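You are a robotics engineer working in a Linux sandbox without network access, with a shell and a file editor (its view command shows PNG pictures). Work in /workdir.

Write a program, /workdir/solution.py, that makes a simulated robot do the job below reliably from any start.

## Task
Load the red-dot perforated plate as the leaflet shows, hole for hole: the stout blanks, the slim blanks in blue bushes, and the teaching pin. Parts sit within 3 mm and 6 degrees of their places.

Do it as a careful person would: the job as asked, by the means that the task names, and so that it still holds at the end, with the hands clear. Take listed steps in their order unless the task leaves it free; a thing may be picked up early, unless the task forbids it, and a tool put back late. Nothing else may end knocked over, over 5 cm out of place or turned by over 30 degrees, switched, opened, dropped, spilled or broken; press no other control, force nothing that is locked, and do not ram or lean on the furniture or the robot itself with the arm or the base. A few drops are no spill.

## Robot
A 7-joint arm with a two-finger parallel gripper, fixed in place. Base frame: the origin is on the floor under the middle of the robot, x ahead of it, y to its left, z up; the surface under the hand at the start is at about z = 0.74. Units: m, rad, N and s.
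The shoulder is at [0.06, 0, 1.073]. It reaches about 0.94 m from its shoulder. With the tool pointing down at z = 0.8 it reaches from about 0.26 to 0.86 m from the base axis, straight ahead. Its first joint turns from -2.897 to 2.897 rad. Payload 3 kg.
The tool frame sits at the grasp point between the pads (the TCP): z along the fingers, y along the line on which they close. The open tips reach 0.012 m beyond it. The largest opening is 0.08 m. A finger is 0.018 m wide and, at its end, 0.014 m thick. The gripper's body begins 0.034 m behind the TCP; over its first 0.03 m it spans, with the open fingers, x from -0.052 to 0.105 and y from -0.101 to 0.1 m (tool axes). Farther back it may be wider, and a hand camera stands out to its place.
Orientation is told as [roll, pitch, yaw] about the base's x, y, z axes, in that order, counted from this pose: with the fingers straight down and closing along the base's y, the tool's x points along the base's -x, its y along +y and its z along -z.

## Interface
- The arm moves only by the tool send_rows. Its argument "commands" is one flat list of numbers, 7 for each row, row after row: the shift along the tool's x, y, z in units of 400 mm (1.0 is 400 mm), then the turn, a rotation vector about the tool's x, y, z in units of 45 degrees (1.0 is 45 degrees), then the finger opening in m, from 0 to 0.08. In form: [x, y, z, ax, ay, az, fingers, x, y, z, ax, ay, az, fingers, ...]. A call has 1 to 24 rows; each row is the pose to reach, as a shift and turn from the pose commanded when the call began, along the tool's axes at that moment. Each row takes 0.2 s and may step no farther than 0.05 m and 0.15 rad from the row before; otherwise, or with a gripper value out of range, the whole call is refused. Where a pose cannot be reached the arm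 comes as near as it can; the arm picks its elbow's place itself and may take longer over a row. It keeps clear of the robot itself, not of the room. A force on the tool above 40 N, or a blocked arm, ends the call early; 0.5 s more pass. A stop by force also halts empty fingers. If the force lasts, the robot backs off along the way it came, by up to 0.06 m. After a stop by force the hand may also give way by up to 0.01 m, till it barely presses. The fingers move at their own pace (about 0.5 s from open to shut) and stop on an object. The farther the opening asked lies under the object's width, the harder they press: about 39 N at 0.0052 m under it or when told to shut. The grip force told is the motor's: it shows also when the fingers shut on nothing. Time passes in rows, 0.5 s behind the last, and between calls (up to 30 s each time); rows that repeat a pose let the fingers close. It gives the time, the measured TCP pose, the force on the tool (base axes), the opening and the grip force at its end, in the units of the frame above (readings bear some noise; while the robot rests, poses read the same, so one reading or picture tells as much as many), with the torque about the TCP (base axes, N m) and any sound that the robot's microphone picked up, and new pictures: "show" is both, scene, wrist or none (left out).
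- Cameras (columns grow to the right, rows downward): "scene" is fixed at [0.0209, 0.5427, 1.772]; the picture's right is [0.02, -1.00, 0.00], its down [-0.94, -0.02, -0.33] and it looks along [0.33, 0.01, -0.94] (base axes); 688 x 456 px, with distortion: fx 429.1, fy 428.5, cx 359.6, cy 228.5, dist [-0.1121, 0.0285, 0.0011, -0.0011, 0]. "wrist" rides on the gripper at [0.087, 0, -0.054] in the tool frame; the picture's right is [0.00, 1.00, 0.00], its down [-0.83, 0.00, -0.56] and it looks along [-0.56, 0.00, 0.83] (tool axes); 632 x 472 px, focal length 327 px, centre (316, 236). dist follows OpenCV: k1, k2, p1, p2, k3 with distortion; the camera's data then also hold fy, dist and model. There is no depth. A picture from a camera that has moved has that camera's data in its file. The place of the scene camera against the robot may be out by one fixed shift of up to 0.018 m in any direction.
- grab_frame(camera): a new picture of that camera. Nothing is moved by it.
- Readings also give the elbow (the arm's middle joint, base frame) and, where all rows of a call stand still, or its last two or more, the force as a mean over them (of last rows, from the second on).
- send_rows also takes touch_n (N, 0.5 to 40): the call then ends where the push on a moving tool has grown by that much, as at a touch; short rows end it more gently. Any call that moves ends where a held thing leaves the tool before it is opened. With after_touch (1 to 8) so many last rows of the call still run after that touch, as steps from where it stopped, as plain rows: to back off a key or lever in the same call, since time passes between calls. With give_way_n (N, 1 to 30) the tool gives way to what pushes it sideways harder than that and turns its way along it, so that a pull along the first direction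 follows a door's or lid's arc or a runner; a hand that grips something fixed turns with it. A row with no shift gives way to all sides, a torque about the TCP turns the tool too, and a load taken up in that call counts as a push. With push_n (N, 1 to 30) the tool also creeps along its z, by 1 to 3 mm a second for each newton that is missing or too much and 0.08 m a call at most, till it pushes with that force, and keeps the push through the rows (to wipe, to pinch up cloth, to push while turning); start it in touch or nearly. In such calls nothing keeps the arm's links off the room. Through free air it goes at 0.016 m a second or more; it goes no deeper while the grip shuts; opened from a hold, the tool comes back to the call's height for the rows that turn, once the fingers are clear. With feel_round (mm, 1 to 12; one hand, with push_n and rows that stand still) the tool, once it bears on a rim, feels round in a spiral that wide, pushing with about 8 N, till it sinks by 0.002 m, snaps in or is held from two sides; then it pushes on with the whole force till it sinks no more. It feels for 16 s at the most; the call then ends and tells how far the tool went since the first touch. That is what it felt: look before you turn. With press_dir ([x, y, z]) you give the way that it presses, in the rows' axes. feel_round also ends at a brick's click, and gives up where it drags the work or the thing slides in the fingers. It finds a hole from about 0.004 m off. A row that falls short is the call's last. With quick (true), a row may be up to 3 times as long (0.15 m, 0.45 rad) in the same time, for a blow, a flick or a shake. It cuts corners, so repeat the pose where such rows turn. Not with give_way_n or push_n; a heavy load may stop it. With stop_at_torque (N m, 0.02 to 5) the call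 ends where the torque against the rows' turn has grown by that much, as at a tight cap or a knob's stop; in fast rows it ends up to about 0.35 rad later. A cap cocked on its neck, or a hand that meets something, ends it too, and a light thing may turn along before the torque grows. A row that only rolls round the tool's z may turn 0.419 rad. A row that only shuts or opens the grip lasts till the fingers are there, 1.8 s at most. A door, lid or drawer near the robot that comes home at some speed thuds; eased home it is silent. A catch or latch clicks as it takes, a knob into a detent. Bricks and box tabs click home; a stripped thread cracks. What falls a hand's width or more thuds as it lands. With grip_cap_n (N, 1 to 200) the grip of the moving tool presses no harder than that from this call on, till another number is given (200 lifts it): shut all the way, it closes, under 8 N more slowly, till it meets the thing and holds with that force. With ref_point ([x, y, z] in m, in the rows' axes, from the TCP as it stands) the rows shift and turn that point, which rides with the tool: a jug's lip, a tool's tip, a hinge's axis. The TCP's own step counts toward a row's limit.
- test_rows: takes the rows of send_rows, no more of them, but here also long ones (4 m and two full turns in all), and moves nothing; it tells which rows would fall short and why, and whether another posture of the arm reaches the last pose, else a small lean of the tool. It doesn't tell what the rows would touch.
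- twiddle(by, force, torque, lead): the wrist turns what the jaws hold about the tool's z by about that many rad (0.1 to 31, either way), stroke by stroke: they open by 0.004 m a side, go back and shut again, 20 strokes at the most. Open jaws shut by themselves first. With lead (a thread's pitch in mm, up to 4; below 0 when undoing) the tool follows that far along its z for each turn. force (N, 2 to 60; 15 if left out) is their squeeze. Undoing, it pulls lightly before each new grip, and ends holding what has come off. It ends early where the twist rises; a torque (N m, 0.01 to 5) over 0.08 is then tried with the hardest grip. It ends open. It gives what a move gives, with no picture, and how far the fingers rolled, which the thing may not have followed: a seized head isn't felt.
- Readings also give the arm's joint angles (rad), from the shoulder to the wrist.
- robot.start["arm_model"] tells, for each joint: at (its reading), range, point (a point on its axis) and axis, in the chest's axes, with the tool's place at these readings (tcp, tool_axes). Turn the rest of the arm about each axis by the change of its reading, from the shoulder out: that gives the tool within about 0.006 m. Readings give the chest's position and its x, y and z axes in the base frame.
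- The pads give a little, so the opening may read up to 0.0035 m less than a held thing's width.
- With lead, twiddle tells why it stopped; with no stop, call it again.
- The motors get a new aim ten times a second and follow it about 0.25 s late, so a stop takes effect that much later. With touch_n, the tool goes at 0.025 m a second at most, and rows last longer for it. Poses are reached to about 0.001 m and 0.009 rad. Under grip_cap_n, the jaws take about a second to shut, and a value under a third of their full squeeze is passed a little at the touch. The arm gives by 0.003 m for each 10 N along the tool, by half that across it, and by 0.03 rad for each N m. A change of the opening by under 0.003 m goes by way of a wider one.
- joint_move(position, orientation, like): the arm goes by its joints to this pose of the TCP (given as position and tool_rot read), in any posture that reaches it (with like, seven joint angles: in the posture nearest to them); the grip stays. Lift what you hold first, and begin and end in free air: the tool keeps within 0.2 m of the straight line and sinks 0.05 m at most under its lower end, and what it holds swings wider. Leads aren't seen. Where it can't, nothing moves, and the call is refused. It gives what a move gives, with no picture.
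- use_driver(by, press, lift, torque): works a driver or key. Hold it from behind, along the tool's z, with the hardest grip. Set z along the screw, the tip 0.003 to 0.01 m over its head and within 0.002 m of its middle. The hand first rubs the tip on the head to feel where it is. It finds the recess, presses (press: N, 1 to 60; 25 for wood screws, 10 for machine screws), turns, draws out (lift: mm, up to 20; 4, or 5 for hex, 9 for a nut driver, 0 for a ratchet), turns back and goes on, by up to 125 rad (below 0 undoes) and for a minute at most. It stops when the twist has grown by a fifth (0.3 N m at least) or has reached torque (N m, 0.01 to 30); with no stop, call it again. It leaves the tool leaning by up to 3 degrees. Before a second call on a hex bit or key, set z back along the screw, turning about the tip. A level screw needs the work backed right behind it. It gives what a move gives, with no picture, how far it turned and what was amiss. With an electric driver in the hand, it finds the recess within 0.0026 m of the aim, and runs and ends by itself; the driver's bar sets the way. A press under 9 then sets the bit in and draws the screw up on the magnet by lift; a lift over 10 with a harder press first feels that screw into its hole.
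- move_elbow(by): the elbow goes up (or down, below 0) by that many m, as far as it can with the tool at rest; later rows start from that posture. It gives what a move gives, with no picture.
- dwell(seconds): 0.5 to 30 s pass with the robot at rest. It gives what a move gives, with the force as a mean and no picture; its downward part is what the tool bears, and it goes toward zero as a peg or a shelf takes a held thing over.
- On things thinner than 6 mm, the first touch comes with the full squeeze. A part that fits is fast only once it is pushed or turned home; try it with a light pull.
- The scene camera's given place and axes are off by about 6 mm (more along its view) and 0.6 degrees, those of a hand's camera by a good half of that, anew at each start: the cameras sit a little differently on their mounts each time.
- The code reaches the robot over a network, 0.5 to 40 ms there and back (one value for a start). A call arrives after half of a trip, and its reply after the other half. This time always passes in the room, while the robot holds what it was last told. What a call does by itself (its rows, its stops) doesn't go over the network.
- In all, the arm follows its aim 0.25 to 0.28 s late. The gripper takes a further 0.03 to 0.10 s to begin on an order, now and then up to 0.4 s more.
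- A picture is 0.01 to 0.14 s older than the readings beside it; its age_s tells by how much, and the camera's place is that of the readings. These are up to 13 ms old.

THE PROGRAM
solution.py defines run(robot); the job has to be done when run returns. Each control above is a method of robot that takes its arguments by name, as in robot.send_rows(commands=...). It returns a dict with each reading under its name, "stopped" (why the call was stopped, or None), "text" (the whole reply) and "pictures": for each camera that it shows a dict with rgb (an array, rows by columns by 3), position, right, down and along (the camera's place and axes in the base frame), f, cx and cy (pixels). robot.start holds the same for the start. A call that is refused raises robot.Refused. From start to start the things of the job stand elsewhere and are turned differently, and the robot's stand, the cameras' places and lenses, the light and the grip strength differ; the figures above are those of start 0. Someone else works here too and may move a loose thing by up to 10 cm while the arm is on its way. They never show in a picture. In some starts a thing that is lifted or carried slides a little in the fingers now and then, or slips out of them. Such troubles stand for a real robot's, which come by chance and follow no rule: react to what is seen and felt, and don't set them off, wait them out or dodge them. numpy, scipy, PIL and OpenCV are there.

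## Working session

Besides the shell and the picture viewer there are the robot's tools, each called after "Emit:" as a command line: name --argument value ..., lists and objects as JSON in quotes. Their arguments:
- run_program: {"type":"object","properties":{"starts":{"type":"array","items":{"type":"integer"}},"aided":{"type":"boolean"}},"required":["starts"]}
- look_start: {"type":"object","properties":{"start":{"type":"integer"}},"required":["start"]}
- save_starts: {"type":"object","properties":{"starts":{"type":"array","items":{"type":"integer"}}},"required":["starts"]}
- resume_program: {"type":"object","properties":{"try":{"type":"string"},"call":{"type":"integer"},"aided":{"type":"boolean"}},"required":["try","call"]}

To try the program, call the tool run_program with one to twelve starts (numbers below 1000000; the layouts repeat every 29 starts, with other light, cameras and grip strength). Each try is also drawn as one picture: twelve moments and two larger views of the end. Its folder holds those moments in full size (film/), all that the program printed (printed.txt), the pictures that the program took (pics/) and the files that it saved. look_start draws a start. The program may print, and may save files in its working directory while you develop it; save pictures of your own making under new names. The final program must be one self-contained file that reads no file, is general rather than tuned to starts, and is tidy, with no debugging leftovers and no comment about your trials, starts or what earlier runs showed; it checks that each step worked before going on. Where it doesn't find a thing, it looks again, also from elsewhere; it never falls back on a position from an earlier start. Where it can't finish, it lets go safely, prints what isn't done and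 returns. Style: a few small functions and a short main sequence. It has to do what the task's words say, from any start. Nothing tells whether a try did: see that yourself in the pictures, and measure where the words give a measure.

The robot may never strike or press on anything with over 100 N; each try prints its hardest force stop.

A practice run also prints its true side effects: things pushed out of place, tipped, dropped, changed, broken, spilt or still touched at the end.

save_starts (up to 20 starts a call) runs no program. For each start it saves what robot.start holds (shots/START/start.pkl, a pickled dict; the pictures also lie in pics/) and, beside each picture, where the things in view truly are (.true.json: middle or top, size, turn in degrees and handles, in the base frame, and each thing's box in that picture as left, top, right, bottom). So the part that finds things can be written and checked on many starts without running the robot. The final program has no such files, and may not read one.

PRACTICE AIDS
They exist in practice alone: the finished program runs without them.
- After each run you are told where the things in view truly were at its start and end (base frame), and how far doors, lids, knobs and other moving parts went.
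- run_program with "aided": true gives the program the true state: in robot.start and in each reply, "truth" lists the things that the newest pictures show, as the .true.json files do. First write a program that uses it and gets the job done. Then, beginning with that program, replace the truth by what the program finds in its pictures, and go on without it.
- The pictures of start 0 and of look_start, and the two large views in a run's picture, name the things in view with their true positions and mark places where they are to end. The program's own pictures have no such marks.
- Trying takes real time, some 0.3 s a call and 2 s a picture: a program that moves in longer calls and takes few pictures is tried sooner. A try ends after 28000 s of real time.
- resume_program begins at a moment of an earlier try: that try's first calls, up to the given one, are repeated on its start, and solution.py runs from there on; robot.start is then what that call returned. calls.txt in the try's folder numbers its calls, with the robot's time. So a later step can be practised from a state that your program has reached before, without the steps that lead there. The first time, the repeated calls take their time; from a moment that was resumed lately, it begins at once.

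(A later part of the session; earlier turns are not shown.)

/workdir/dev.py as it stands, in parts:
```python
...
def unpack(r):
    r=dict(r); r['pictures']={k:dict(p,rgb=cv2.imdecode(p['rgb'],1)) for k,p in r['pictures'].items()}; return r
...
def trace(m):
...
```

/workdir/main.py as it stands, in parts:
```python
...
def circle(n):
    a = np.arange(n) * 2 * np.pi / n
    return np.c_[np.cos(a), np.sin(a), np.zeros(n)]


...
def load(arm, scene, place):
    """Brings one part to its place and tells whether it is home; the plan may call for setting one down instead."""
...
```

Emit:
run_program --starts '[0,1,6,7,8,10,14,21,4,11]' --aided true

```text
start 0: the program ran to its end; ended at 1664 s after 606 calls; force stops 0; side effects: none; picture: runs/025_start0/film.png
truly, at the start (base frame, m): stout carbide blank middle [0.191, 0.79, 0.796], turned 138.0 degrees; stout carbide blank middle [0.224, 0.761, 0.796], turned 138.0 degrees; stout carbide blank middle [0.256, 0.732, 0.796], turned 138.0 degrees; teaching pin middle [0.145, 0.708, 0.781], turned -62.0 degrees; reducing bush middle [0.491, 0.428, 0.756], turned -65.0 degrees; slim carbide blank middle [0.596, 0.52, 0.786], turned 124.0 degrees; reducing bush middle [0.55, 0.623, 0.756], turned 116.0 degrees; slim carbide blank middle [0.62, 0.484, 0.786], turned 124.0 degrees; reducing bush middle [0.805, 0.376, 0.756], turned -135.0 degrees; slim carbide blank middle [0.645, 0.447, 0.786], turned 124.0 degrees; reducing bush middle [0.7, 0.348, 0.756], turned -46.0 degrees; slim carbide blank middle [0.67, 0.411, 0.786], turned 124.0 degrees
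truly, at the end (base frame, m): stout carbide blank middle [0.444, 0.636, 0.805], turned 146.0 degrees; stout carbide blank middle [0.477, 0.603, 0.805], turned 67.0 degrees; stout carbide blank middle [0.412, 0.668, 0.805], turned 120.0 degrees; teaching pin middle [0.145, 0.708, 0.781], turned -62.0 degrees; reducing bush middle [0.378, 0.602, 0.775], turned -93.0 degrees; slim carbide blank middle [0.596, 0.52, 0.786], turned 124.0 degrees; reducing bush middle [0.346, 0.635, 0.775], turned 130.0 degrees; slim carbide blank middle [0.62, 0.484, 0.786], turned 124.0 degrees; reducing bush middle [0.411, 0.571, 0.775], turned -68.0 degrees; slim carbide blank middle [0.645, 0.447, 0.786], turned 124.0 degrees; reducing bush middle [0.529, 0.465, 0.749], turned 9.0 degrees; slim carbide blank middle [0.67, 0.411, 0.786], turned 124.0 degrees
Looking again: DROPPED stout at row 5/14.
Looking again: DROPPED bush at row 4/12.
Looking again: DROPPED bush at row 14/17.
Looking again: the hand met something on its way to the bush.
Looking again: no bush is in sight and within reach.
Looking again: no bush is in sight and within reach.
Looking again: no bush is in sight and within reach.
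Looking again: no bush is in sight and within reach.
Looking again: no bush is in sight and within reach.
Looking again: no bush is in sight and within reach.
Looking again: no bush is in sight and within reach.
Not done: no bush is home in row 3, column 7 from the red dot.
Not done: no slim is home in row 3, column 1 from the red dot.
Not done: no slim is home in row 3, column 3 from the red dot.
Not done: no slim is home in row 3, column 5 from the red dot.
Not done: no slim is home in row 3, column 7 from the red dot.
Not done: no pin is home in row 1, column 6 from the red dot.

start 1: the program ran to its end; ended at 1139 s after 428 calls; force stops 0; side effects: none; picture: runs/025_start1/film.png
truly, at the start (base frame, m): stout carbide blank middle [0.376, 0.726, 0.796], turned 152.0 degrees; stout carbide blank middle [0.414, 0.705, 0.796], turned 152.0 degrees; stout carbide blank middle [0.453, 0.684, 0.796], turned 152.0 degrees; teaching pin middle [0.252, 0.695, 0.781], turned -92.0 degrees; reducing bush middle [0.819, 0.39, 0.756], turned -126.0 degrees; slim carbide blank middle [0.655, 0.36, 0.786], turned 141.0 degrees; reducing bush middle [0.846, 0.225, 0.756], turned -14.0 degrees; slim carbide blank middle [0.689, 0.332, 0.786], turned 141.0 degrees; reducing bush middle [0.749, 0.14, 0.756], turned 176.0 degrees; slim carbide blank middle [0.723, 0.304, 0.786], turned 141.0 degrees; reducing bush middle [0.696, 0.421, 0.756], turned -124.0 degrees; slim carbide blank middle [0.757, 0.276, 0.786], turned 141.0 degrees; wide blank holder middle [0.689, 0.297, 0.755], turned -39.0 degrees
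truly, at the end (base frame, m): stout carbide blank middle [0.585, 0.565, 0.805], turned 127.0 degrees; stout carbide blank middle [0.407, 0.885, 0.747], turned -9.0 degrees; stout carbide blank middle [0.553, 0.598, 0.805], turned 131.0 degrees; teaching pin middle [0.252, 0.695, 0.781], turned -92.0 degrees; reducing bush middle [0.819, 0.39, 0.756], turned -126.0 degrees; slim carbide blank middle [0.655, 0.36, 0.786], turned 141.0 degrees; reducing bush middle [0.846, 0.225, 0.756], turned -14.0 degrees; slim carbide blank middle [0.689, 0.332, 0.786], turned 141.0 degrees; reducing bush middle [0.749, 0.14, 0.756], turned 176.0 degrees; slim carbide blank middle [0.723, 0.304, 0.786], turned 141.0 degrees; reducing bush middle [0.696, 0.421, 0.756], turned -124.0 degrees; slim carbide blank middle [0.757, 0.276, 0.786], turned 141.0 degrees
Looking again: DROPPED stout at row 10/13.
Looking again: no stout is in sight and within reach.
Looking again: no stout is in sight and within reach.
Looking again: no stout is in sight and within reach.
Looking again: no stout is in sight and within reach.
Looking again: no stout is in sight and within reach.
Looking again: no stout is in sight and within reach.
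Looking again: no stout is in sight and within reach.
Looking again: no stout is in sight and within reach.
Not done: no stout is home in row 6, column 6 from the red dot.
Not done: no bush is home in row 3, column 1 from the red dot.
Not done: no bush is home in row 3, column 3 from the red dot.
Not done: no bush is home in row 3, column 5 from the red dot.
Not done: no bush is home in row 3, column 7 from the red dot.
Not done: no slim is home in row 3, column 1 from the red dot.
Not done: no slim is home in row 3, column 3 from the red dot.
Not done: no slim is home in row 3, column 5 from the red dot.
Not done: no slim is home in row 3, column 7 from the red dot.
Not done: no pin is home in row 1, column 6 from the red dot.

start 6: the simulator could not run this start; take another

start 7: the simulator could not run this start; take another

start 8: the simulator could not run this start; take another

start 10: the simulator could not run this start; take another

start 14: the program did not end by itself; ended at 159 s after 82 calls; force stops 0; side effects: none; picture: runs/025_start14/film.png
truly, at the start (base frame, m): stout carbide blank middle [0.364, 0.774, 0.796], turned 97.0 degrees; stout carbide blank middle [0.369, 0.73, 0.796], turned 97.0 degrees; stout carbide blank middle [0.374, 0.686, 0.796], turned 97.0 degrees; teaching pin middle [0.185, 0.633, 0.781], turned -179.0 degrees; reducing bush middle [0.627, 0.152, 0.756], turned 132.0 degrees; slim carbide blank middle [0.654, 0.396, 0.786], turned 135.0 degrees; reducing bush middle [0.575, 0.254, 0.756], turned -49.0 degrees; slim carbide blank middle [0.685, 0.365, 0.786], turned 135.0 degrees; reducing bush middle [0.804, 0.458, 0.756], turned 27.0 degrees; slim carbide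 blank middle [0.716, 0.334, 0.786], turned 135.0 degrees; reducing bush middle [0.44, 0.29, 0.756], turned -3.0 degrees; slim carbide blank middle [0.748, 0.304, 0.786], turned 135.0 degrees
truly, at the end (base frame, m): stout carbide blank middle [0.364, 0.774, 0.796], turned 97.0 degrees; stout carbide blank middle [0.55, 0.53, 0.805], turned 77.0 degrees; stout carbide blank middle [0.518, 0.562, 0.805], turned 82.0 degrees; teaching pin middle [0.185, 0.633, 0.781], turned -179.0 degrees; reducing bush middle [0.627, 0.152, 0.756], turned 132.0 degrees; slim carbide blank middle [0.654, 0.396, 0.786], turned 135.0 degrees; reducing bush middle [0.575, 0.254, 0.756], turned -49.0 degrees; slim carbide blank middle [0.685, 0.365, 0.786], turned 135.0 degrees; reducing bush middle [0.804, 0.458, 0.756], turned 27.0 degrees; slim carbide blank middle [0.716, 0.334, 0.786], turned 135.0 degrees; reducing bush middle [0.44, 0.29, 0.756], turned -3.0 degrees; slim carbide blank middle [0.748, 0.304, 0.786], turned 135.0 degrees; red-dot perforated plate middle [0.509, 0.488, 0.767], turned -45.0 degrees; leaflet middle [0.659, 0.751, 0.873], turned -44.0 degrees; wide blank holder middle [0.682, 0.331, 0.755], turned -45.0 degrees; narrow blank holder middle [0.366, 0.752, 0.755], turned -83.0 degrees

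start 21: the simulator could not run this start; take another

start 4: the simulator could not run this start; take another

start 11: the program ran to its end; ended at 2384 s after 845 calls; force stops 0; side effects: none; picture: runs/025_start11/film.png
truly, at the start (base frame, m): stout carbide blank middle [0.378, 0.741, 0.796], turned 121.0 degrees; stout carbide blank middle [0.401, 0.704, 0.796], turned 121.0 degrees; stout carbide blank middle [0.424, 0.666, 0.796], turned 121.0 degrees; teaching pin middle [0.466, 0.803, 0.781], turned 65.0 degrees; reducing bush middle [0.838, 0.361, 0.756], turned -101.0 degrees; slim carbide blank middle [0.684, 0.325, 0.786], turned 126.0 degrees; reducing bush middle [0.804, 0.28, 0.756], turned 57.0 degrees; slim carbide blank middle [0.71, 0.289, 0.786], turned 126.0 degrees; reducing bush middle [0.738, 0.414, 0.756], turned 93.0 degrees; slim carbide blank middle [0.736, 0.253, 0.786], turned 126.0 degrees; reducing bush middle [0.513, 0.24, 0.756], turned 13.0 degrees; slim carbide blank middle [0.762, 0.218, 0.786], turned 126.0 degrees
truly, at the end (base frame, m): stout carbide blank middle [0.583, 0.498, 0.805], turned 133.0 degrees; stout carbide blank middle [0.55, 0.53, 0.805], turned 110.0 degrees; stout carbide blank middle [0.518, 0.562, 0.805], turned 106.0 degrees; teaching pin middle [0.48, 0.678, 0.751], turned 166.0 degrees; reducing bush middle [0.518, 0.464, 0.775], turned -22.0 degrees; slim carbide blank middle [0.452, 0.529, 0.795], turned 123.0 degrees; reducing bush middle [0.55, 0.431, 0.775], turned -36.0 degrees; slim carbide blank middle [0.486, 0.496, 0.795], turned 106.0 degrees; reducing bush middle [0.452, 0.528, 0.775], turned -46.0 degrees; slim carbide blank middle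 [0.518, 0.464, 0.795], turned 133.0 degrees; reducing bush middle [0.486, 0.496, 0.775], turned -9.0 degrees; slim carbide blank middle [0.55, 0.431, 0.795], turned 43.0 degrees
Looking again: DROPPED stout at row 2/8.
Looking again: DROPPED bush at row 14/16.
Looking again: DROPPED bush at row 5/12.
Looking again: DROPPED slim at row 10/13.
Looking again: DROPPED pin at row 11/18.
Looking again: the hand met something on its way to the pin.
Looking again: the hand met something on its way to the pin.
Looking again: no pin is in sight and within reach.
Looking again: no pin is in sight and within reach.
Looking again: no pin is in sight and within reach.
Looking again: no pin is in sight and within reach.
Looking again: no pin is in sight and within reach.
Not done: no pin is home in row 1, column 6 from the red dot.
```

```bash
cd /workdir; free -m; df -h . | tail -1; du -sh runs; ls -la --time-style=full-iso runs/025_start* | grep -vE "^total| \.$| \.\.$" | awk '{print $5,$7,$9,$1~/:$/?$1:""}' | cut -c1-80 | head -70; cat runs/025_start14/printed.txt; tail -3 runs/025_start14/trace.txt | cut -c1-200; cat /sys/fs/cgroup/memory.events /sys/fs/cgroup/memory.peak /sys/fs/cgroup/memory.max 2>/dev/null; dmesg 2>/dev/null | tail -5; ps aux --sort=-rss | head -5 | cut -c1-200
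```

```text
               total        used        free      shared  buff/cache   available
Mem:            3987         385        3234          13         617        3601
Swap:              0           0           0
/dev/vda        252G  6.9G   75G   9% /
4.0G	runs
   runs/025_start0:
13640 00:00:00.000000000 calls.txt 
4096 01:45:49.611076880 film 
1420953 00:00:00.000000000 film.png 
92918724 01:44:52.931074927 log.pkl 
20480 01:43:31.379072116 pics 
935 01:44:52.723074920 printed.txt 
1478 00:53:02.875477546 solution.py 
17494 01:44:29.227074110 trace.txt 
   
   runs/025_start1:
9491 00:00:00.000000000 calls.txt 
4096 01:36:40.251057947 film 
1412170 00:00:00.000000000 film.png 
69567256 01:35:57.655056479 log.pkl 
20480 01:34:29.575053443 pics 
1105 01:35:57.559056475 printed.txt 
1478 00:53:31.011168682 solution.py 
11633 01:35:35.119055702 trace.txt 
   
   runs/025_start10:
4096 01:00:55.414984026 .link 
4096 01:00:55.398984026 pics 
48 00:57:30.298976957 printed.txt 
1478 00:52:39.954905264 solution.py 
1584 00:58:36.542979240 trace.txt 
   
   runs/025_start11:
19186 00:00:00.000000000 calls.txt 
4096 02:03:06.839112628 film 
1460866 00:00:00.000000000 film.png 
107793897 02:01:48.539109929 log.pkl 
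20480 02:00:31.943107289 pics 
651 02:01:48.403109924 printed.txt 
1478 00:52:39.944785155 solution.py 
22711 02:01:25.379109131 trace.txt 
   
   runs/025_start14:
1686 00:00:00.000000000 calls.txt 
4096 01:01:07.046984427 film 
1492484 00:00:00.000000000 film.png 
4096 00:59:08.903219781 pics 
0 00:53:04.670967803 printed.txt 
1478 00:53:03.345721817 solution.py 
2269 00:59:09.434980374 trace.txt 
   
   runs/025_start21:
4096 01:00:55.434984027 .link 
4096 01:00:55.426984027 pics 
42 00:57:52.478977722 printed.txt 
1478 00:52:37.465492169 solution.py 
2251 01:01:01.450984234 trace.txt 
   
   runs/025_start4:
4096 01:00:55.422984027 .link 
4096 01:00:55.398984026 pics 
42 00:57:30.306976958 printed.txt 
1478 00:52:39.328997766 solution.py 
1706 00:58:33.518979136 trace.txt 
   
   runs/025_start6:
4096 01:00:55.442984027 .link 
4096 01:00:55.398984026 pics 
42 00:57:57.562977897 printed.txt 
1478 00:53:03.022578705 solution.py 
1654 00:59:07.162980296 trace.txt 
   
   runs/025_start7:
4096 01:00:55.438984027 .link 
4096 01:00:55.402984026 pics 
[79 0.0s] lower_in True foot-seat [ 0.12 -0.31  0.49] force [0.2, -0.5, -0.6]
[82 0.0s] see_plate [0.5092 0.4877 0.7795] -45.06 holes 22
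[82 0.0s] is_home stout True [0.75 0.58 0.54 0.44]
USER       PID %CPU %MEM    VSZ   RSS TTY      STAT START   TIME COMMAND
root         1  0.5  0.3  67916 13612 ?        S<Ll Dec21   3:35 /process_api --firecracker-init --addr 0.0.0.0:2024 --max-ws-buffer-size 32768 --block-local-connections --log-vsock-port 5002 --contro
agent    23552  0.0  0.1   7112  4228 ?        R    02:04   0:00 ps aux --sort=-rss
agent      445  0.0  0.0   6184  3456 ?        Ss   Dec21   0:00 bash /dev/fd/3
```

```bash
cd /workdir; for s in 0 1 11; do python watch.py runs/025_start$s | grep "new place" | grep -vE "gloves|marker|leaflet" | cut -c1-150; grep -E "MISHAP|stop@" runs/025_start$s/trace.txt | head -8 | cut -c1-120; done; tail -8 runs/025_start0/trace.txt | cut -c1-150;  tail -18 runs/025_start1/trace.txt | grep -v is_home| cut -c1-150; tail -6 runs/025_start11/trace.txt | cut -c1-150
```

```text
   64 t134 new place stout carbide blank [0.163, 0.702, 0.747] 139.0 90 tcp [0.272, 0.733, 0.974]
   140 t301 new place stout carbide blank [0.477, 0.603, 0.805] 67.0 0 tcp [0.478, 0.592, 0.84]
   247 t596 new place reducing bush [0.529, 0.465, 0.749] 9.0 81 tcp [0.435, 0.552, 0.869]
[64] MISHAP DROPPED stout at row 5/14
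[157] MISHAP DROPPED bush at row 4/12
   stop@207 stopped in row 4: the force on the tool changed by as much as was asked; the commanded pos [-0.3, -1.2, 0.4]
   stop@208 stopped in row 4: it sank and bears again, or is held from two sides; the commanded pose i [0.2, -0.1, 0.2]
   stop@230 stopped in row 5: the force on the tool changed by as much as was asked; the commanded pos [-0.6, -1.2, 0.8]
   stop@231 stopped in row 4: it sank and bears again, or is held from two sides; the commanded pose i [-0.1, 0.5, -0.7]
[247] MISHAP DROPPED bush at row 14/17
   stop@303 stopped in row 5: the force on the tool changed by as much as was asked; the commanded pos [0.2, 0.3, 0.7]
   70 t139 new place stout carbide blank [0.442, 0.879, 0.748] -4.0 89 tcp [0.563, 0.581, 0.975]
   71 t141 new place stout carbide blank [0.407, 0.885, 0.747] -9.0 90 tcp [0.563, 0.582, 1.025]
[70] MISHAP DROPPED stout at row 10/13
[126] MISHAP no stout is in sight and within reach
[156] MISHAP no stout is in sight and within reach
[186] MISHAP no stout is in sight and within reach
[234] MISHAP no stout is in sight and within reach
[282] MISHAP no stout is in sight and within reach
[330] MISHAP no stout is in sight and within reach
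[378] MISHAP no stout is in sight and within reach
   151 t360 new place reducing bush [0.513, 0.505, 0.796] 115.0 0 tcp [0.449, 0.527, 0.92]
   220 t561 new place reducing bush [0.509, 0.272, 0.756] 8.0 0 tcp [0.5, 0.355, 0.846]
   408 t1070 new place slim carbide blank [0.605, 0.384, 0.752] -160.0 77 tcp [0.571, 0.411, 0.891]
   457 t1226 new place slim carbide blank [0.22, 0.475, 0.744] 0.0 90 tcp [0.22, 0.495, 0.753]
   509 t1384 new place slim carbide blank [0.55, 0.431, 0.795] 43.0 180 tcp [0.548, 0.419, 0.819]
   524 t1426 new place teaching pin [0.485, 0.671, 0.753] 154.0 93 tcp [0.483, 0.563, 0.931]
   525 t1429 new place teaching pin [0.48, 0.678, 0.751] 166.0 90 tcp [0.483, 0.563, 0.979]
[47] MISHAP DROPPED stout at row 2/8
[151] MISHAP DROPPED bush at row 14/16
[220] MISHAP DROPPED bush at row 5/12
[408] MISHAP DROPPED slim at row 10/13
   stop@456 stopped in row 3: the force on the tool changed by as much as was asked; the commanded pos [0.8, -0.5, 0.7]
[524] MISHAP DROPPED pin at row 11/18
   stop@566 stopped in row 9: the force on the tool changed by as much as was asked; the commanded pos [0.8, 0.1, 0.0]
[566] MISHAP the hand met something on its way to the pin
    wide holder(0.6107 0.4501 0.7395 ax -0.00 0.00 1.00 s0.91)
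    bush(0.5376 0.4506 0.7462 ax -0.50 0.85 0.15 s0.90)
    pin(0.1448 0.7079 0.7399 ax -0.00 0.00 1.00 s0.91)
    slim(0.5962 0.5203 0.7444 ax -0.00 -0.00 1.00 s0.69)
    slim(0.6208 0.4835 0.7449 ax -0.00 -0.00 1.00 s0.67)
    slim(0.6699 0.4104 0.7449 ax -0.00 -0.00 1.00 s0.66)
    slim(0.6455 0.4471 0.7446 ax -0.00 -0.00 1.00 s0.65)
[604] MISHAP no bush is in sight and within reach
[426 3.1s] calibrate plate(0.5445 0.5229 0.7792 ax 0.00 -0.00 1.00 s0.00) -44.98 mount [ 0.     -0.0006  0.0065  0.0035 -0.0009  0.0021]
[426 2.6s] find_panel panel(0.6512 0.6027 0.7605 ax -0.67 -0.55 0.51 s0.78)
[426 58.6s] find_things seats 12 empty 10 spot [0.2956 0.4408 0.7399]
    narrow holder(0.3950 0.7147 0.7400 ax -0.00 -0.00 1.00 s0.95)
    wide holder(0.6892 0.2965 0.7404 ax -0.00 -0.00 1.00 s0.87)
    bush(0.8195 0.3900 0.7402 ax -0.00 -0.00 1.00 s0.85)
    bush(0.7503 0.1391 0.7398 ax -0.00 0.00 1.00 s0.84)
    bush(0.8463 0.2248 0.7405 ax -0.00 0.00 1.00 s0.83)
    bush(0.6959 0.4201 0.7398 ax -0.00 -0.00 1.00 s0.83)
    pin(0.2516 0.6943 0.7400 ax -0.00 -0.00 1.00 s0.89)
    stout(0.3986 0.8352 0.7457 ax 0.16 0.99 0.00 s0.72)
    slim(0.6557 0.3597 0.7463 ax 0.00 0.00 1.00 s0.66)
    slim(0.7572 0.2755 0.7457 ax -0.00 -0.00 1.00 s0.57)
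    slim(0.7234 0.3037 0.7457 ax -0.00 -0.00 1.00 s0.55)
    slim(0.6897 0.3317 0.7462 ax -0.00 -0.00 1.00 s0.54)
[426] MISHAP no stout is in sight and within reach
[843 0.1s] is_home slim True [0.68 0.42 0.35 0.35]
[843 43.3s] find_things seats 12 empty 1 spot [0.2207 0.473  0.7394]
    wide holder(0.7004 0.2555 0.7395 ax -0.00 -0.00 1.00 s0.97)
    narrow holder(0.3889 0.7223 0.7398 ax -0.00 -0.00 1.00 s0.96)
    pin(0.4690 0.6382 0.7498 ax 0.25 0.97 0.00 s0.87)
[843] MISHAP no pin is in sight and within reach
```

```bash
cd /workdir; cat > lookat.py <<'EOF'
"""the best wrist picture of a point in a stretch of a log"""
import pickle,sys,numpy as np,cv2,dev
def best(path,pt,a,b,n=2):
    L=pickle.load(open(path+'/log.pkl','rb')); c=[]
    for i in range(a,min(b,len(L))):
        if L[i][0]!='grab_frame': continue
        p=L[i][2]['pictures']['wrist']; d=np.array(pt)-p['position']; q=np.array([p['right'],p['down'],p['along']])@d
        uv=p['f']*q[:2]/q[2]+[p['cx'],p['cy']]
        if q[2]>0 and 60<uv[0]<570 and 50<uv[1]<330: c.append((np.linalg.norm(d),i,uv))
    out=[]
    for d,i,uv in sorted(c)[:n]:
        im=dev.unpack(L[i][2])['pictures']['wrist']['rgb'][...,::-1].copy(); cv2.circle(im,tuple(int(x) for x in uv),55,(0,255,255),1); out.append(im)
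    return out
if __name__=='__main__':
    rows=[np.hstack(best(*eval(a))) for a in sys.argv[1:]]
    im=np.vstack(rows); cv2.imwrite('tmp/a.png',cv2.resize(im,None,fx=0.85,fy=0.85,interpolation=cv2.INTER_AREA))
EOF
python lookat.py "'runs/025_start0',[0.529,0.465,0.749],250,310" "'runs/025_start1',[0.407,0.885,0.747],72,300" "'runs/025_start11',[0.48,0.678,0.751],526,620"
```

```text
(no output)
```

View /workdir/tmp/a.png

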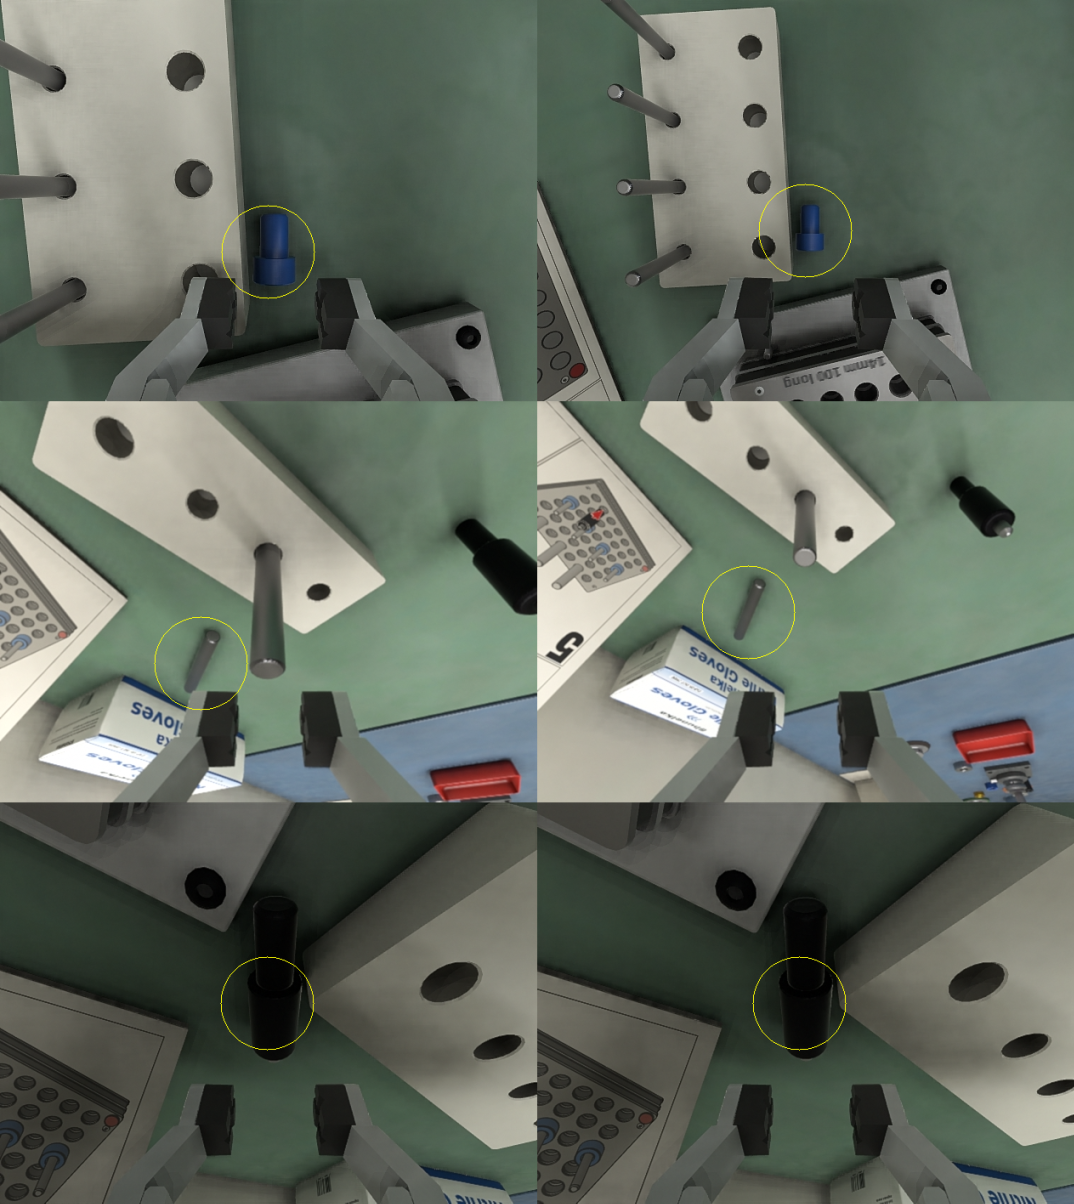

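```bash
cd /workdir; cat > slips.py <<'EOF'
"""real slips in aided logs: what, from where, and where it came to rest"""
import pickle,sys,re,numpy as np
for path in sys.argv[1:]:
    try: T=open(path+'/trace.txt').read()
    except FileNotFoundError: continue
    for x in re.finditer(r'^\[(\d+)\] MISHAP (?:the (\w+) is not in the fingers|DROPPED (\w+))',T,re.M):
        i=int(x.group(1)); kind=x.group(2) or x.group(3)
        pl=re.findall(r'\] plan (\w+\([^)]*\))',T[:x.start()])[-1]; src=np.array(pl.split('(')[1].split()[:3],float)
        L=pickle.load(open(path+'/log.pkl','rb')); r=L[i][2]
        before=T[:x.start()].rsplit('find_things',1)[1]; after=T[x.end():].split('find_things',1)[-1].split('\n[')[0]
        old=[np.array(b.split()[:3],float) for b in re.findall(r'^    %s\(([^)]*)\)'%kind,before.split('\n[')[0],re.M)]
        new=[b for b in re.findall(r'^    %s\(([^)]*)\)'%kind,after,re.M) if all(np.linalg.norm(np.array(b.split()[:3],float)-o)>0.003 for o in old)]
        print(path[5:],kind,'call',i,'moved %.0f up %.0f'%(1000*np.linalg.norm((r['position']-src)[:2]),1000*(r['position'][2]-src[2])),'->',[(b[24:-6],'%.0f mm'%(1000*np.linalg.norm((np.array(b.split()[:3],float)-r['position'])[:2]))) for b in new] or 'same place')
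EOF
python slips.py runs/01[2356789]_* runs/02[0-5]*
```

```text
013_start8 slim call 246 moved 1 up 100 -> same place
016_start18 bush call 110 moved 269 up 106 -> [('0.00 0.00 -1.00', '194 mm')]
016_start18 bush call 185 moved 320 up 104 -> [('0.00 0.00 -1.00', '171 mm')]
016_start5 bush call 166 moved 137 up 132 -> [(' -0.00 0.00 1.00', '81 mm')]
016_start5 slim call 332 moved 1 up 102 -> same place
017_start0 slim call 212 moved 1 up 101 -> same place
018_start15 pin call 342 moved 119 up 131 -> same place
018_start17 pin call 280 moved 1 up 96 -> same place
018_start19 slim call 296 moved 2 up 102 -> [(' 0.15 -0.99 0.00', '96 mm')]
018_start20 bush call 152 moved 196 up 115 -> [(' -0.00 -0.00 1.00', '56 mm')]
018_start20 bush call 196 moved 1 up 68 -> same place
019_start0 stout call 49 moved 278 up 221 -> [('0.56 0.83 0.00', '68 mm'), ('-0.00 0.00 1.00', '289 mm')]
019_start0 stout call 119 moved 85 up 168 -> [('0.61 0.79 -0.00', '48 mm')]
024_start23 stout call 93 moved 0 up 122 -> same place
024_start25 bush call 141 moved 107 up 105 -> same place
024_start9 stout call 93 moved 2 up 120 -> [(' 1.00 -0.00 0.04', '298 mm')]
025_start0 stout call 64 moved 56 up 228 -> [('-0.66 -0.75 -0.00', '76 mm')]
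025_start0 bush call 157 moved 29 up 180 -> same place
025_start0 bush call 247 moved 335 up 129 -> [('-0.50 0.85 0.15', '144 mm')]
025_start1 stout call 70 moved 193 up 229 -> [('0.16 0.99 0.01', '301 mm')]
025_start11 stout call 47 moved 29 up 153 -> same place
025_start11 bush call 151 moved 309 up 180 -> [('-0.00 0.00 1.00', '67 mm')]
025_start11 bush call 220 moved 115 up 106 -> [('-0.00 0.00 1.00', '83 mm')]
025_start11 slim call 408 moved 271 up 146 -> [('-0.59 0.77 0.22', '81 mm'), ('0.72 0.70 0.04', '8 mm')]
025_start11 pin call 524 moved 241 up 191 -> [('0.25 0.97 -0.00', '76 mm')]
```

```bash
cd /workdir; ls; wc -l main.py; sed -n 1,380p main.py
```

```text
__pycache__
base.py
calls.py
close.py
cmd_.py
data.py
dev.py
droptest.py
ed.py
ex.py
held.py
lay.py
lookat.py
main.py
mem.py
mont.py
off.py
off2.py
pics
pl.py
pl2.py
probe.py
rounds.py
runs
see.py
sets
sets.py
shots
slips.py
sm.sh
solution.py
stage.json
stage.py
start0
stress.py
stub.py
t1.py
t10.py
t11.py
t12.py
t13.py
t14.py
t15.py
t2.py
t3.py
t4.py
t5.py
t6.py
t7.py
t8.py
t9.py
tight.py
tmp
verify.py
watch.py
1053 main.py
"""Loads the red-dot perforated plate as the leaflet shows.

The hand's camera is calibrated on the plate's holes. Everything else is found by fitting known outlines to its
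pictures. A pose of the tool is (x, y, z, yaw, pitch); the fingers always close along a level line.
"""
from copy import copy
from dataclasses import dataclass, field, replace

import cv2
import numpy as np
from scipy.optimize import least_squares
from scipy.spatial.transform import Rotation


class Mishap(Exception):
    """A step did not go as planned."""


# ---------------------------------------------------------------- geometry

UP = np.array([0.0, 0.0, 1.0])
TOOL_DOWN = np.diag([-1.0, 1.0, -1.0])
SHOULDER = np.array([0.06, 0.0, 1.073])


def turned(yaw, pitch=0.0):
    return Rotation.from_euler('yz', np.stack(np.broadcast_arrays(pitch, yaw), -1)).as_matrix()


def unit(v):
    return v / (np.linalg.norm(v, axis=-1, keepdims=True) + 1e-12)


def wrap(angle):
    return (angle + np.pi) % (2 * np.pi) - np.pi


def azimuth(p):
    return np.arctan2(p[..., 1] - SHOULDER[1], p[..., 0] - SHOULDER[0])


def polar(az, radius, z):
    return np.array([SHOULDER[0] + radius * np.cos(az), SHOULDER[1] + radius * np.sin(az), z])


def circle(n):
    a = np.arange(n) * 2 * np.pi / n
    return np.c_[np.cos(a), np.sin(a), np.zeros(n)]


def box(x, y, z, step=np.inf):
    """Points on the faces of a box (in mm), the corners alone unless a step is given."""
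    lines = [np.linspace(a, b, int(abs(b - a) / step) + 2) for a, b in (x, y, z)]
    points = np.stack(np.meshgrid(*lines), -1).reshape(-1, 3)
    return points[((points == points.min(0)) | (points == points.max(0))).any(1)] / 1000


def lathe(*rings):
    """Points of a turned piece, from rings given as (height, radius) in mm."""
    return np.concatenate([circle(32) * r + h * UP for h, r in rings]) / 1000


# ---------------------------------------------------------------- the things of the job

# Each thing is a list of convex pieces. A part stands on its foot, the end that goes into the hole. The plate is
# counted from the middle of its rims, the leaflet and its "from above" panel from the red dot on that panel.
SHAPES = {
    'stout': [lathe((0, 5.4), (1.3, 6.72), (98.8, 6.72), (100, 5.6))],
    'bush': [lathe((0, 5.1), (1.8, 6.8), (21.5, 6.8)), lathe((21.5, 10.33), (32.7, 10.33), (33.2, 9.85))],
    'slim': [lathe((0, 3), (0.9, 3.82), (79.1, 3.82), (80, 3))],
    'pin': [lathe((0, 5.2), (1.5, 6.65), (27, 6.65)), lathe((27, 7.5), (30, 10.1), (67.7, 10.1), (69.6, 8.2))],
    'narrow holder': [box((-90, 90), (-35, 35), (30, 30))],
    'wide holder': [box((-90, 90), (-45, 45), (30, 30))],
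    'plate': [box((-120, 120), (-95, 95), (-39.3, -27.3)), box((-95, 95), (-75, 75), (-27.3, 0.7))],
    'panel': [box((-5.5, 125.5), (-5.3, 98.2), (0, 0))],
    'leaflet': [box((-277, 146), (w, w + 6), (-300 * (w > 270), 0)) for w in range(-24, 282, 6)]}


@dataclass(frozen=True)
class Part:
    length: float
    width: float  # where it is gripped
    grip: float  # height of that place above the foot
    sink: float  # depth of the foot under the plate's rims when it is home
    mouth: float = 0.0  # height over the rims of the opening that takes it
    lean: float = np.pi / 2  # from upright, when it lies


PARTS = {'stout': Part(0.100, 0.014, 0.081, 0.0243),  # in the order of the leaflet's steps
         'bush': Part(0.033, 0.021, 0.0275, 0.0208, lean=1.42),
         'slim': Part(0.080, 0.008, 0.061, 0.0243, mouth=0.0122),
         'pin': Part(0.082, 0.021, 0.056, 0.0243)}
TOPS = {'narrow holder': box((-88, 88), (-33, 33), (30, 30), 1.5), 'wide holder': box((-88, 88), (-43, 43), (30, 30), 1.5),
        'plate': box((-93, 93), (-73, 73), (0, 0), 1.5), 'leaflet': box((-275, 144), (-22, 276), (0, 0), 1.5)}
HOLES = np.array([[(c - 3) * 0.023, (r - 2.5) * 0.0234, 0.0] for r in range(6) for c in range(7)])
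HOLE_RADIUS = 0.0075
RED_DOT = np.array([-0.087, -0.0673, 0.0])
RIM = 0.0393  # over the bench
PANEL_SCALE, PANEL_DOT, PANEL_SLOPE = 0.69, 0.022, 1.05


@dataclass(eq=False)
class Body:
    kind: str
    at: np.ndarray
    axes: np.ndarray
    floor: float = 0.0  # what is lower than this is hidden
    score: float = 0.0  # share of its outline that the pictures show
    reach_down: float = 0.0  # how much nearer to its foot than usual a part is gripped

    def place(self, points):
        return self.at + points @ self.axes.T

    def along(self, height):
        return self.at + self.axes[:, 2] * height

    def moved(self, step):
        return replace(self, at=self.at + step[:3], axes=Rotation.from_rotvec(step[3:]).as_matrix() @ self.axes)

    @property
    def grip(self):
        return PARTS[self.kind].grip - self.reach_down

    @property
    def middle(self):
        return self.along(PARTS[self.kind].length / 2) if self.kind in PARTS else self.at


@dataclass
class Scene:
    plate: Body = None
    leaflet: Body = None
    plan: list = field(default_factory=list)  # (kind, hole) in the order of loading
    filled: list = field(default_factory=list)
    holders: list = field(default_factory=list)
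    loose: list = field(default_factory=list)
    missed: list = field(default_factory=list)  # (part, pose) of grasps that failed
    spot: np.ndarray = None  # a free place on the bench
    first_views: list = field(default_factory=list)

    @property
    def bench(self):
        return self.plate.at[2] - RIM

    @property
    def fixtures(self):
        return [self.plate, self.leaflet] + self.holders

    @property
    def empty(self):
        return [place for place in self.plan if place not in self.filled]

    @property
    def seated(self):
        return [self.seat(*place) for place in self.filled]

    def seat(self, kind, hole):
        """The part as it is to stand in that hole."""
        foot = self.plate.place(HOLES[hole]) - PARTS[kind].sink * UP
        return Body(kind, foot, np.eye(3), self.plate.at[2] + PARTS[kind].mouth)

    def misses(self, part):
        return [pose for other, pose in self.missed if np.linalg.norm(other.middle - part.middle) < 0.008]

    def relief(self, margin=0.0, without=None):
        """Gives a function that tells how high things stand within the margin of any points."""
        def cells(points):
            return (points[..., :2] * 1000 + [500.5, 1300.5]).astype(np.int32)

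        heights = np.full((2600, 1900), self.bench, np.float32)
        things = self.fixtures + self.seated + self.loose
        pieces = [t.place(p) for t in things if t is not without for p in SHAPES[t.kind]]
        pieces += [t.place(lathe((70, 4), (82, 4))) for t in things if t is not without and t.kind == 'pin']
        for piece in sorted(pieces, key=lambda p: p[:, 2].max()):
            hull = cv2.convexHull(cells(piece))
            cv2.fillConvexPoly(heights, hull, piece[:, 2].max())
            cv2.polylines(heights, [hull], True, piece[:, 2].max(), max(1, int(2000 * margin)))
        return lambda points: heights.take(cells(points) @ np.int32([1, 1900]), mode='clip')


# ---------------------------------------------------------------- pictures

CAMERA_AT = np.array([0.087, 0.0, -0.054])
CAMERA_ALONG = np.array([-0.563, 0.0, 0.8265])
DISC = cv2.getStructuringElement(cv2.MORPH_ELLIPSE, (7, 7))
INK = {'bush': (0, -1.5, 1.5), 'pin': (-0.3, -0.5, -0.2), 'panel': (-0.2, -0.2, -0.2),
       'narrow holder': (0.6, 0.2, 0.4), 'wide holder': (0.6, 0.2, 0.4)}


def fingers(opening, step=np.inf):
    h = opening * 500
    one = [box((-9, 9), (h, h + 15), (-8, 12), step), box((-10, 10), (h + 2, h + 21), (-21, -8), step),
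           box((-11, 11), (h + 2, h + 27), (-36, -21), step)]
    return one + [piece * [1, -1, 1] for piece in one]


def sample(image, uv):
    flat = uv.reshape(-1, 2).astype(np.float32)
    grid = np.concatenate([flat, np.zeros((1024 - len(flat) % 1024, 2), np.float32)]).reshape(-1, 1024, 2)
    values = cv2.remap(image, grid, None, cv2.INTER_LINEAR).reshape((-1,) + image.shape[2:])
    return values[:len(flat)].reshape(uv.shape[:-1] + image.shape[2:])


class View:
    """A picture of the hand's camera. Colours are scaled so that the plate's grey is 100."""

    def __init__(self, picture, arm):
        self.raw = cv2.GaussianBlur(picture['rgb'].astype(np.float32), (0, 0), 0.7)
        self.f, self.centre = picture['f'], np.array([picture['cx'], picture['cy']])
        self.told_at = arm.tcp + arm.axes @ CAMERA_AT
        self.told_axes = Rotation.from_matrix([picture[k] for k in ('right', 'down', 'along')]).as_matrix()
        self.remount(arm.mount)
        self.rgb = self.raw * arm.gain
        hidden = np.zeros(self.raw.shape[:2], np.uint8)
        for piece in fingers(arm.reading['opening']):
            cv2.fillConvexPoly(hidden, cv2.convexHull(self.project(arm.tcp + piece @ arm.axes.T).astype(np.int32)), 1)
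        hidden[[0, -1]] = hidden[:, [0, -1]] = 1
        self.depth = 2 - 2 * cv2.dilate(hidden, np.ones((9, 9))).astype(np.float32)  # how far each px sees

    def remount(self, mount):
        self.at = self.told_at + mount[:3] @ self.told_axes
        self.axes = Rotation.from_rotvec(mount[3:]).as_matrix() @ self.told_axes

    def project(self, points):
        c = (points - self.at) @ self.axes.T
        return self.f * c[..., :2] / np.maximum(c[..., 2:], 0.005) + self.centre

    def locate(self, points):
        """The px of the points, and whether they are in sight."""
        uv = self.project(points)
        return uv, abs((points - self.at) @ self.axes[2]) < sample(self.depth, uv)

    def sees(self, points):
        return self.locate(points)[1]

    def hide_behind(self, things):
        """Takes what lies behind the tops of these things out of sight."""
        points = np.concatenate([thing.place(TOPS[thing.kind]) for thing in things])
        uv, seen = self.locate(points)
        depth = np.full_like(self.depth, 2)
        np.minimum.at(depth, tuple(uv[seen].round().astype(int).T[::-1]), (points[seen] - self.at) @ self.axes[2])
        self.depth = np.minimum(self.depth, cv2.erode(depth, np.ones((5, 5))) + 0.012)

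    def on_level(self, uv, z):
        ray = np.append((uv - self.centre) / self.f, 1) @ self.axes
        return self.at + ray * (z - self.at[2]) / min(ray[2], -1e-3)

    def news(self, earlier, z):
        """A copy that shows only what has changed since the nearest earlier view, on white and without highlights."""
        twin, uv = min(earlier, key=lambda v: np.linalg.norm(v.at - self.at)), np.float32(self.centre + 150 * circle(4)[:, :2])
        warp = cv2.getPerspectiveTransform(np.float32([twin.project(self.on_level(p, z)) for p in uv]), uv)
        before = cv2.warpPerspective(twin.raw, warp, self.depth.shape[::-1])
        change = cv2.morphologyEx((abs(self.raw - before) / (self.raw + before + 10)).max(2), cv2.MORPH_CLOSE, DISC)
        view = copy(self)
        view.rgb = 160 + (cv2.morphologyEx(self.rgb, cv2.MORPH_OPEN, DISC) - 160) * (6 * change[..., None]).clip(0, 1)
        return view

    def red_spots(self, z):
        r, g, b = cv2.split(self.rgb)
        _, _, stats, centres = cv2.connectedComponentsWithStats(np.uint8(r - np.maximum(g, b) > 0.25 * r + 6))
        return [self.on_level(c, z) for c, s in zip(centres[1:], stats[1:]) if 8 <= s[4] <= 2500]


def tinted(kind, views, points):
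    """For each point, the share of the views in which it has the colour of that kind of thing."""
    votes = looks = 0
    for view in views:
        uv, seen = view.locate(points)
        r, g, b = np.moveaxis(sample(view.rgb, uv), -1, 0)
        blue, dark, green = b > 1.3 * g + 2, g + b < 55, 2 * g > 1.1 * (r + b)
        metal = ~(blue | dark) & (g < np.where(green, 65, 120))  # it may mirror the bench, but dimly
        tints = {'bush': blue, 'pin': dark, 'bench': green & ~dark, 'stout': metal, 'slim': metal}
        votes, looks = votes + (seen & tints.get(kind, ~(blue | green) & (g > 90))), looks + seen
    return votes / (looks + 0.2)


def nearest(views, body, count):
    """The views that show the body best."""
    return sorted(views, key=lambda v: np.linalg.norm(v.at - body.at) + ~v.sees(body.middle))[:count]


def outline(view, body, spacing=2):
    """Points of the body's silhouette that the view can show, with their outward normals in the picture."""
    points, normals, rims = [], [], []
    for piece in SHAPES[body.kind]:
        corners = body.place(piece)
        flat = view.project(corners).astype(np.float32)
        a = cv2.convexHull(flat, returnPoints=False).ravel()
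        b = np.roll(a, -1)
        length = np.linalg.norm(flat[b] - flat[a], axis=1) + 1e-9
        out = (flat[b] - flat[a]) @ [[0, -1], [1, 0]] / length[:, None]
        stops = np.arange(0.5, min(length.sum(), 3000) - 0.1, spacing)
        along = np.interp(stops, np.r_[0, length.cumsum()], np.arange(len(a) + 1))
        k, t = along.astype(int), (along % 1)[:, None]
        points.append(corners[a[k]] * (1 - t) + corners[b[k]] * t)
        normals.append(out[k])
        rims.append((out, (out * flat[a]).sum(1)))
    points, normals = np.concatenate(points), np.concatenate(normals)
    uv, keep = view.locate(points)
    keep &= points[:, 2] > body.floor
    for out, limit in rims:
        keep &= ((uv + normals) @ out.T - limit).max(1) > 0
    return points[keep], normals[keep]


def contrast(body, inside, outside):
    """How much a colour stands out from its neighbour in the way that this thing does."""
    step = inside - outside
    if body.kind not in INK and abs(body.axes[2, 2]) > 0.99:  # a standing blank has dark sides and a bright top
        return np.sqrt(step ** 2 @ np.float32([0.4] * 3))
    return (step @ np.float32(INK.get(body.kind, (-0.2, -0.9, 0)))).clip(0)


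def edges(view, body, reach):
    """For each point of the outline: px to the edge in the picture, its strength, px per move of the body, height."""
    points, normals = outline(view, body)
    offsets = np.arange(-reach - 1.5, reach + 1.6, 0.5)
    colour = sample(view.rgb, view.project(points)[:, None] + normals[:, None] * offsets[:, None])
    rise, offsets = contrast(body, colour[:, :-2], colour[:, 2:]), offsets[1:-1]
    peak = (rise / (1 + (offsets / reach) ** 2))[:, 2:-2].argmax(1) + 2
    near = rise ** 3 * (abs(offsets - offsets[peak, None]) < 1.1) + 1e-9
    strength = rise[np.arange(len(peak)), peak] / (0.04 * colour.mean((1, 2)) + 1.5)
    c, arms = (points - view.at) @ view.axes.T, points - body.at
    push = view.f / c[:, 2:] * np.c_[normals, -(normals * c[:, :2]).sum(1) / c[:, 2]] @ view.axes
    return near @ offsets / near.sum(1), 1 - 1 / (1 + strength ** 2), np.c_[push, np.cross(arms, push)], arms @ body.axes[:, 2]


def fit(body, views, slack, reaches=(6, 4, 3, 3, 3)):
    """Moves the body onto its edges in the views. The columns of slack are its likely moves (shift and turn)."""
    x = np.zeros(slack.shape[1])
    for reach in reaches:
        miss, strength, moves, height = map(np.concatenate, zip(*[edges(v, body.moved(slack @ x), reach) for v in views]))
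        moves, step = moves @ slack, 0 * x
        for scale in (reach, reach / 2, reach / 4, reach / 4):
            weighted = moves.T * strength / (1 + ((miss - moves @ step) / scale) ** 2) ** 2
            step = np.linalg.solve(weighted @ moves + np.eye(len(x)), weighted @ miss - x)
        x += step
    agreement = strength / (1 + (miss - moves @ step) ** 4)
    score = agreement.sum() / (len(miss) + 10)
    if body.kind in PARTS:  # its two ends count as much as its sides
        for end in (height < 0.002, height > SHAPES[body.kind][-1][-1, 2] - 0.002):
            score *= ((agreement[end].sum() + 5 * score + 1e-9) / ((end.sum() + 5) * score + 1e-9)) ** 0.3
    return replace(body.moved(slack @ x), score=score)


def refit(body, views, reaches=(6, 4, 3, 3, 3)):
    """Fits a thing that rests on something."""
    tilt = 0.05 if body.kind in PARTS and abs(body.axes[2, 2]) < 0.99 else 0.001
    return fit(body, views, np.diag([0.002, 0.002, 0.0005 + 0.02 * tilt, tilt, tilt, 0.1]), reaches)


# ---------------------------------------------------------------- the plate and the leaflet

def find_plate(view, bench=0.74):
    """The plate as the best grid of dark holes beside a red spot."""
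    web = np.array([[0, 0, 0], [1, 0, 0], [-1, 0, 0], [0, 1, 0], [0, -1, 0]]) * 0.0116
    turns = turned(np.radians(np.arange(360)))
    points = np.einsum('aij,hkj->ahki', turns, HOLES[:, None] + web - RED_DOT)
    best = Body('plate', UP, np.eye(3))
    for dot in view.red_spots(bench + RIM):
        uv, seen = view.locate(dot + points)
        light = sample(view.rgb.mean(2), uv)
        hole, between = light[..., 0], light[..., 1:].min(2)
        score = (seen.all(2) * ((between > 1.3 * hole + 3) + (between - hole) / (between + hole + 5))).mean(1)
        if score.max() > best.score:
            axes = turns[score.argmax()]
            best = Body('plate', dot - axes @ RED_DOT, axes, score=score.max())
    return best


def hole_centres(view, holes, reach):
    """The px of the middles of those holes whose rims show whole, by their numbers."""
    spokes, radii = circle(32), HOLE_RADIUS + np.linspace(-reach, reach, 41)
    uv, seen = view.locate(holes[:, None, None] + spokes[:, None] * radii[:, None])
    light = sample(view.rgb.mean(2), uv)
    rise = np.diff(np.minimum(light, np.median(light[..., -1], axis=1)[:, None, None]), axis=2).clip(0)
    radii = (radii[1:] + radii[:-1]) / 2
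    weight = rise ** 2 * (abs(radii - radii[rise.argmax(2)][..., None]) <= 0.0007) + 1e-9
    rims = (weight * radii).sum(2) / weight.sum(2)
    basis, found = np.c_[spokes[:, :2], np.ones(32)], {}
```

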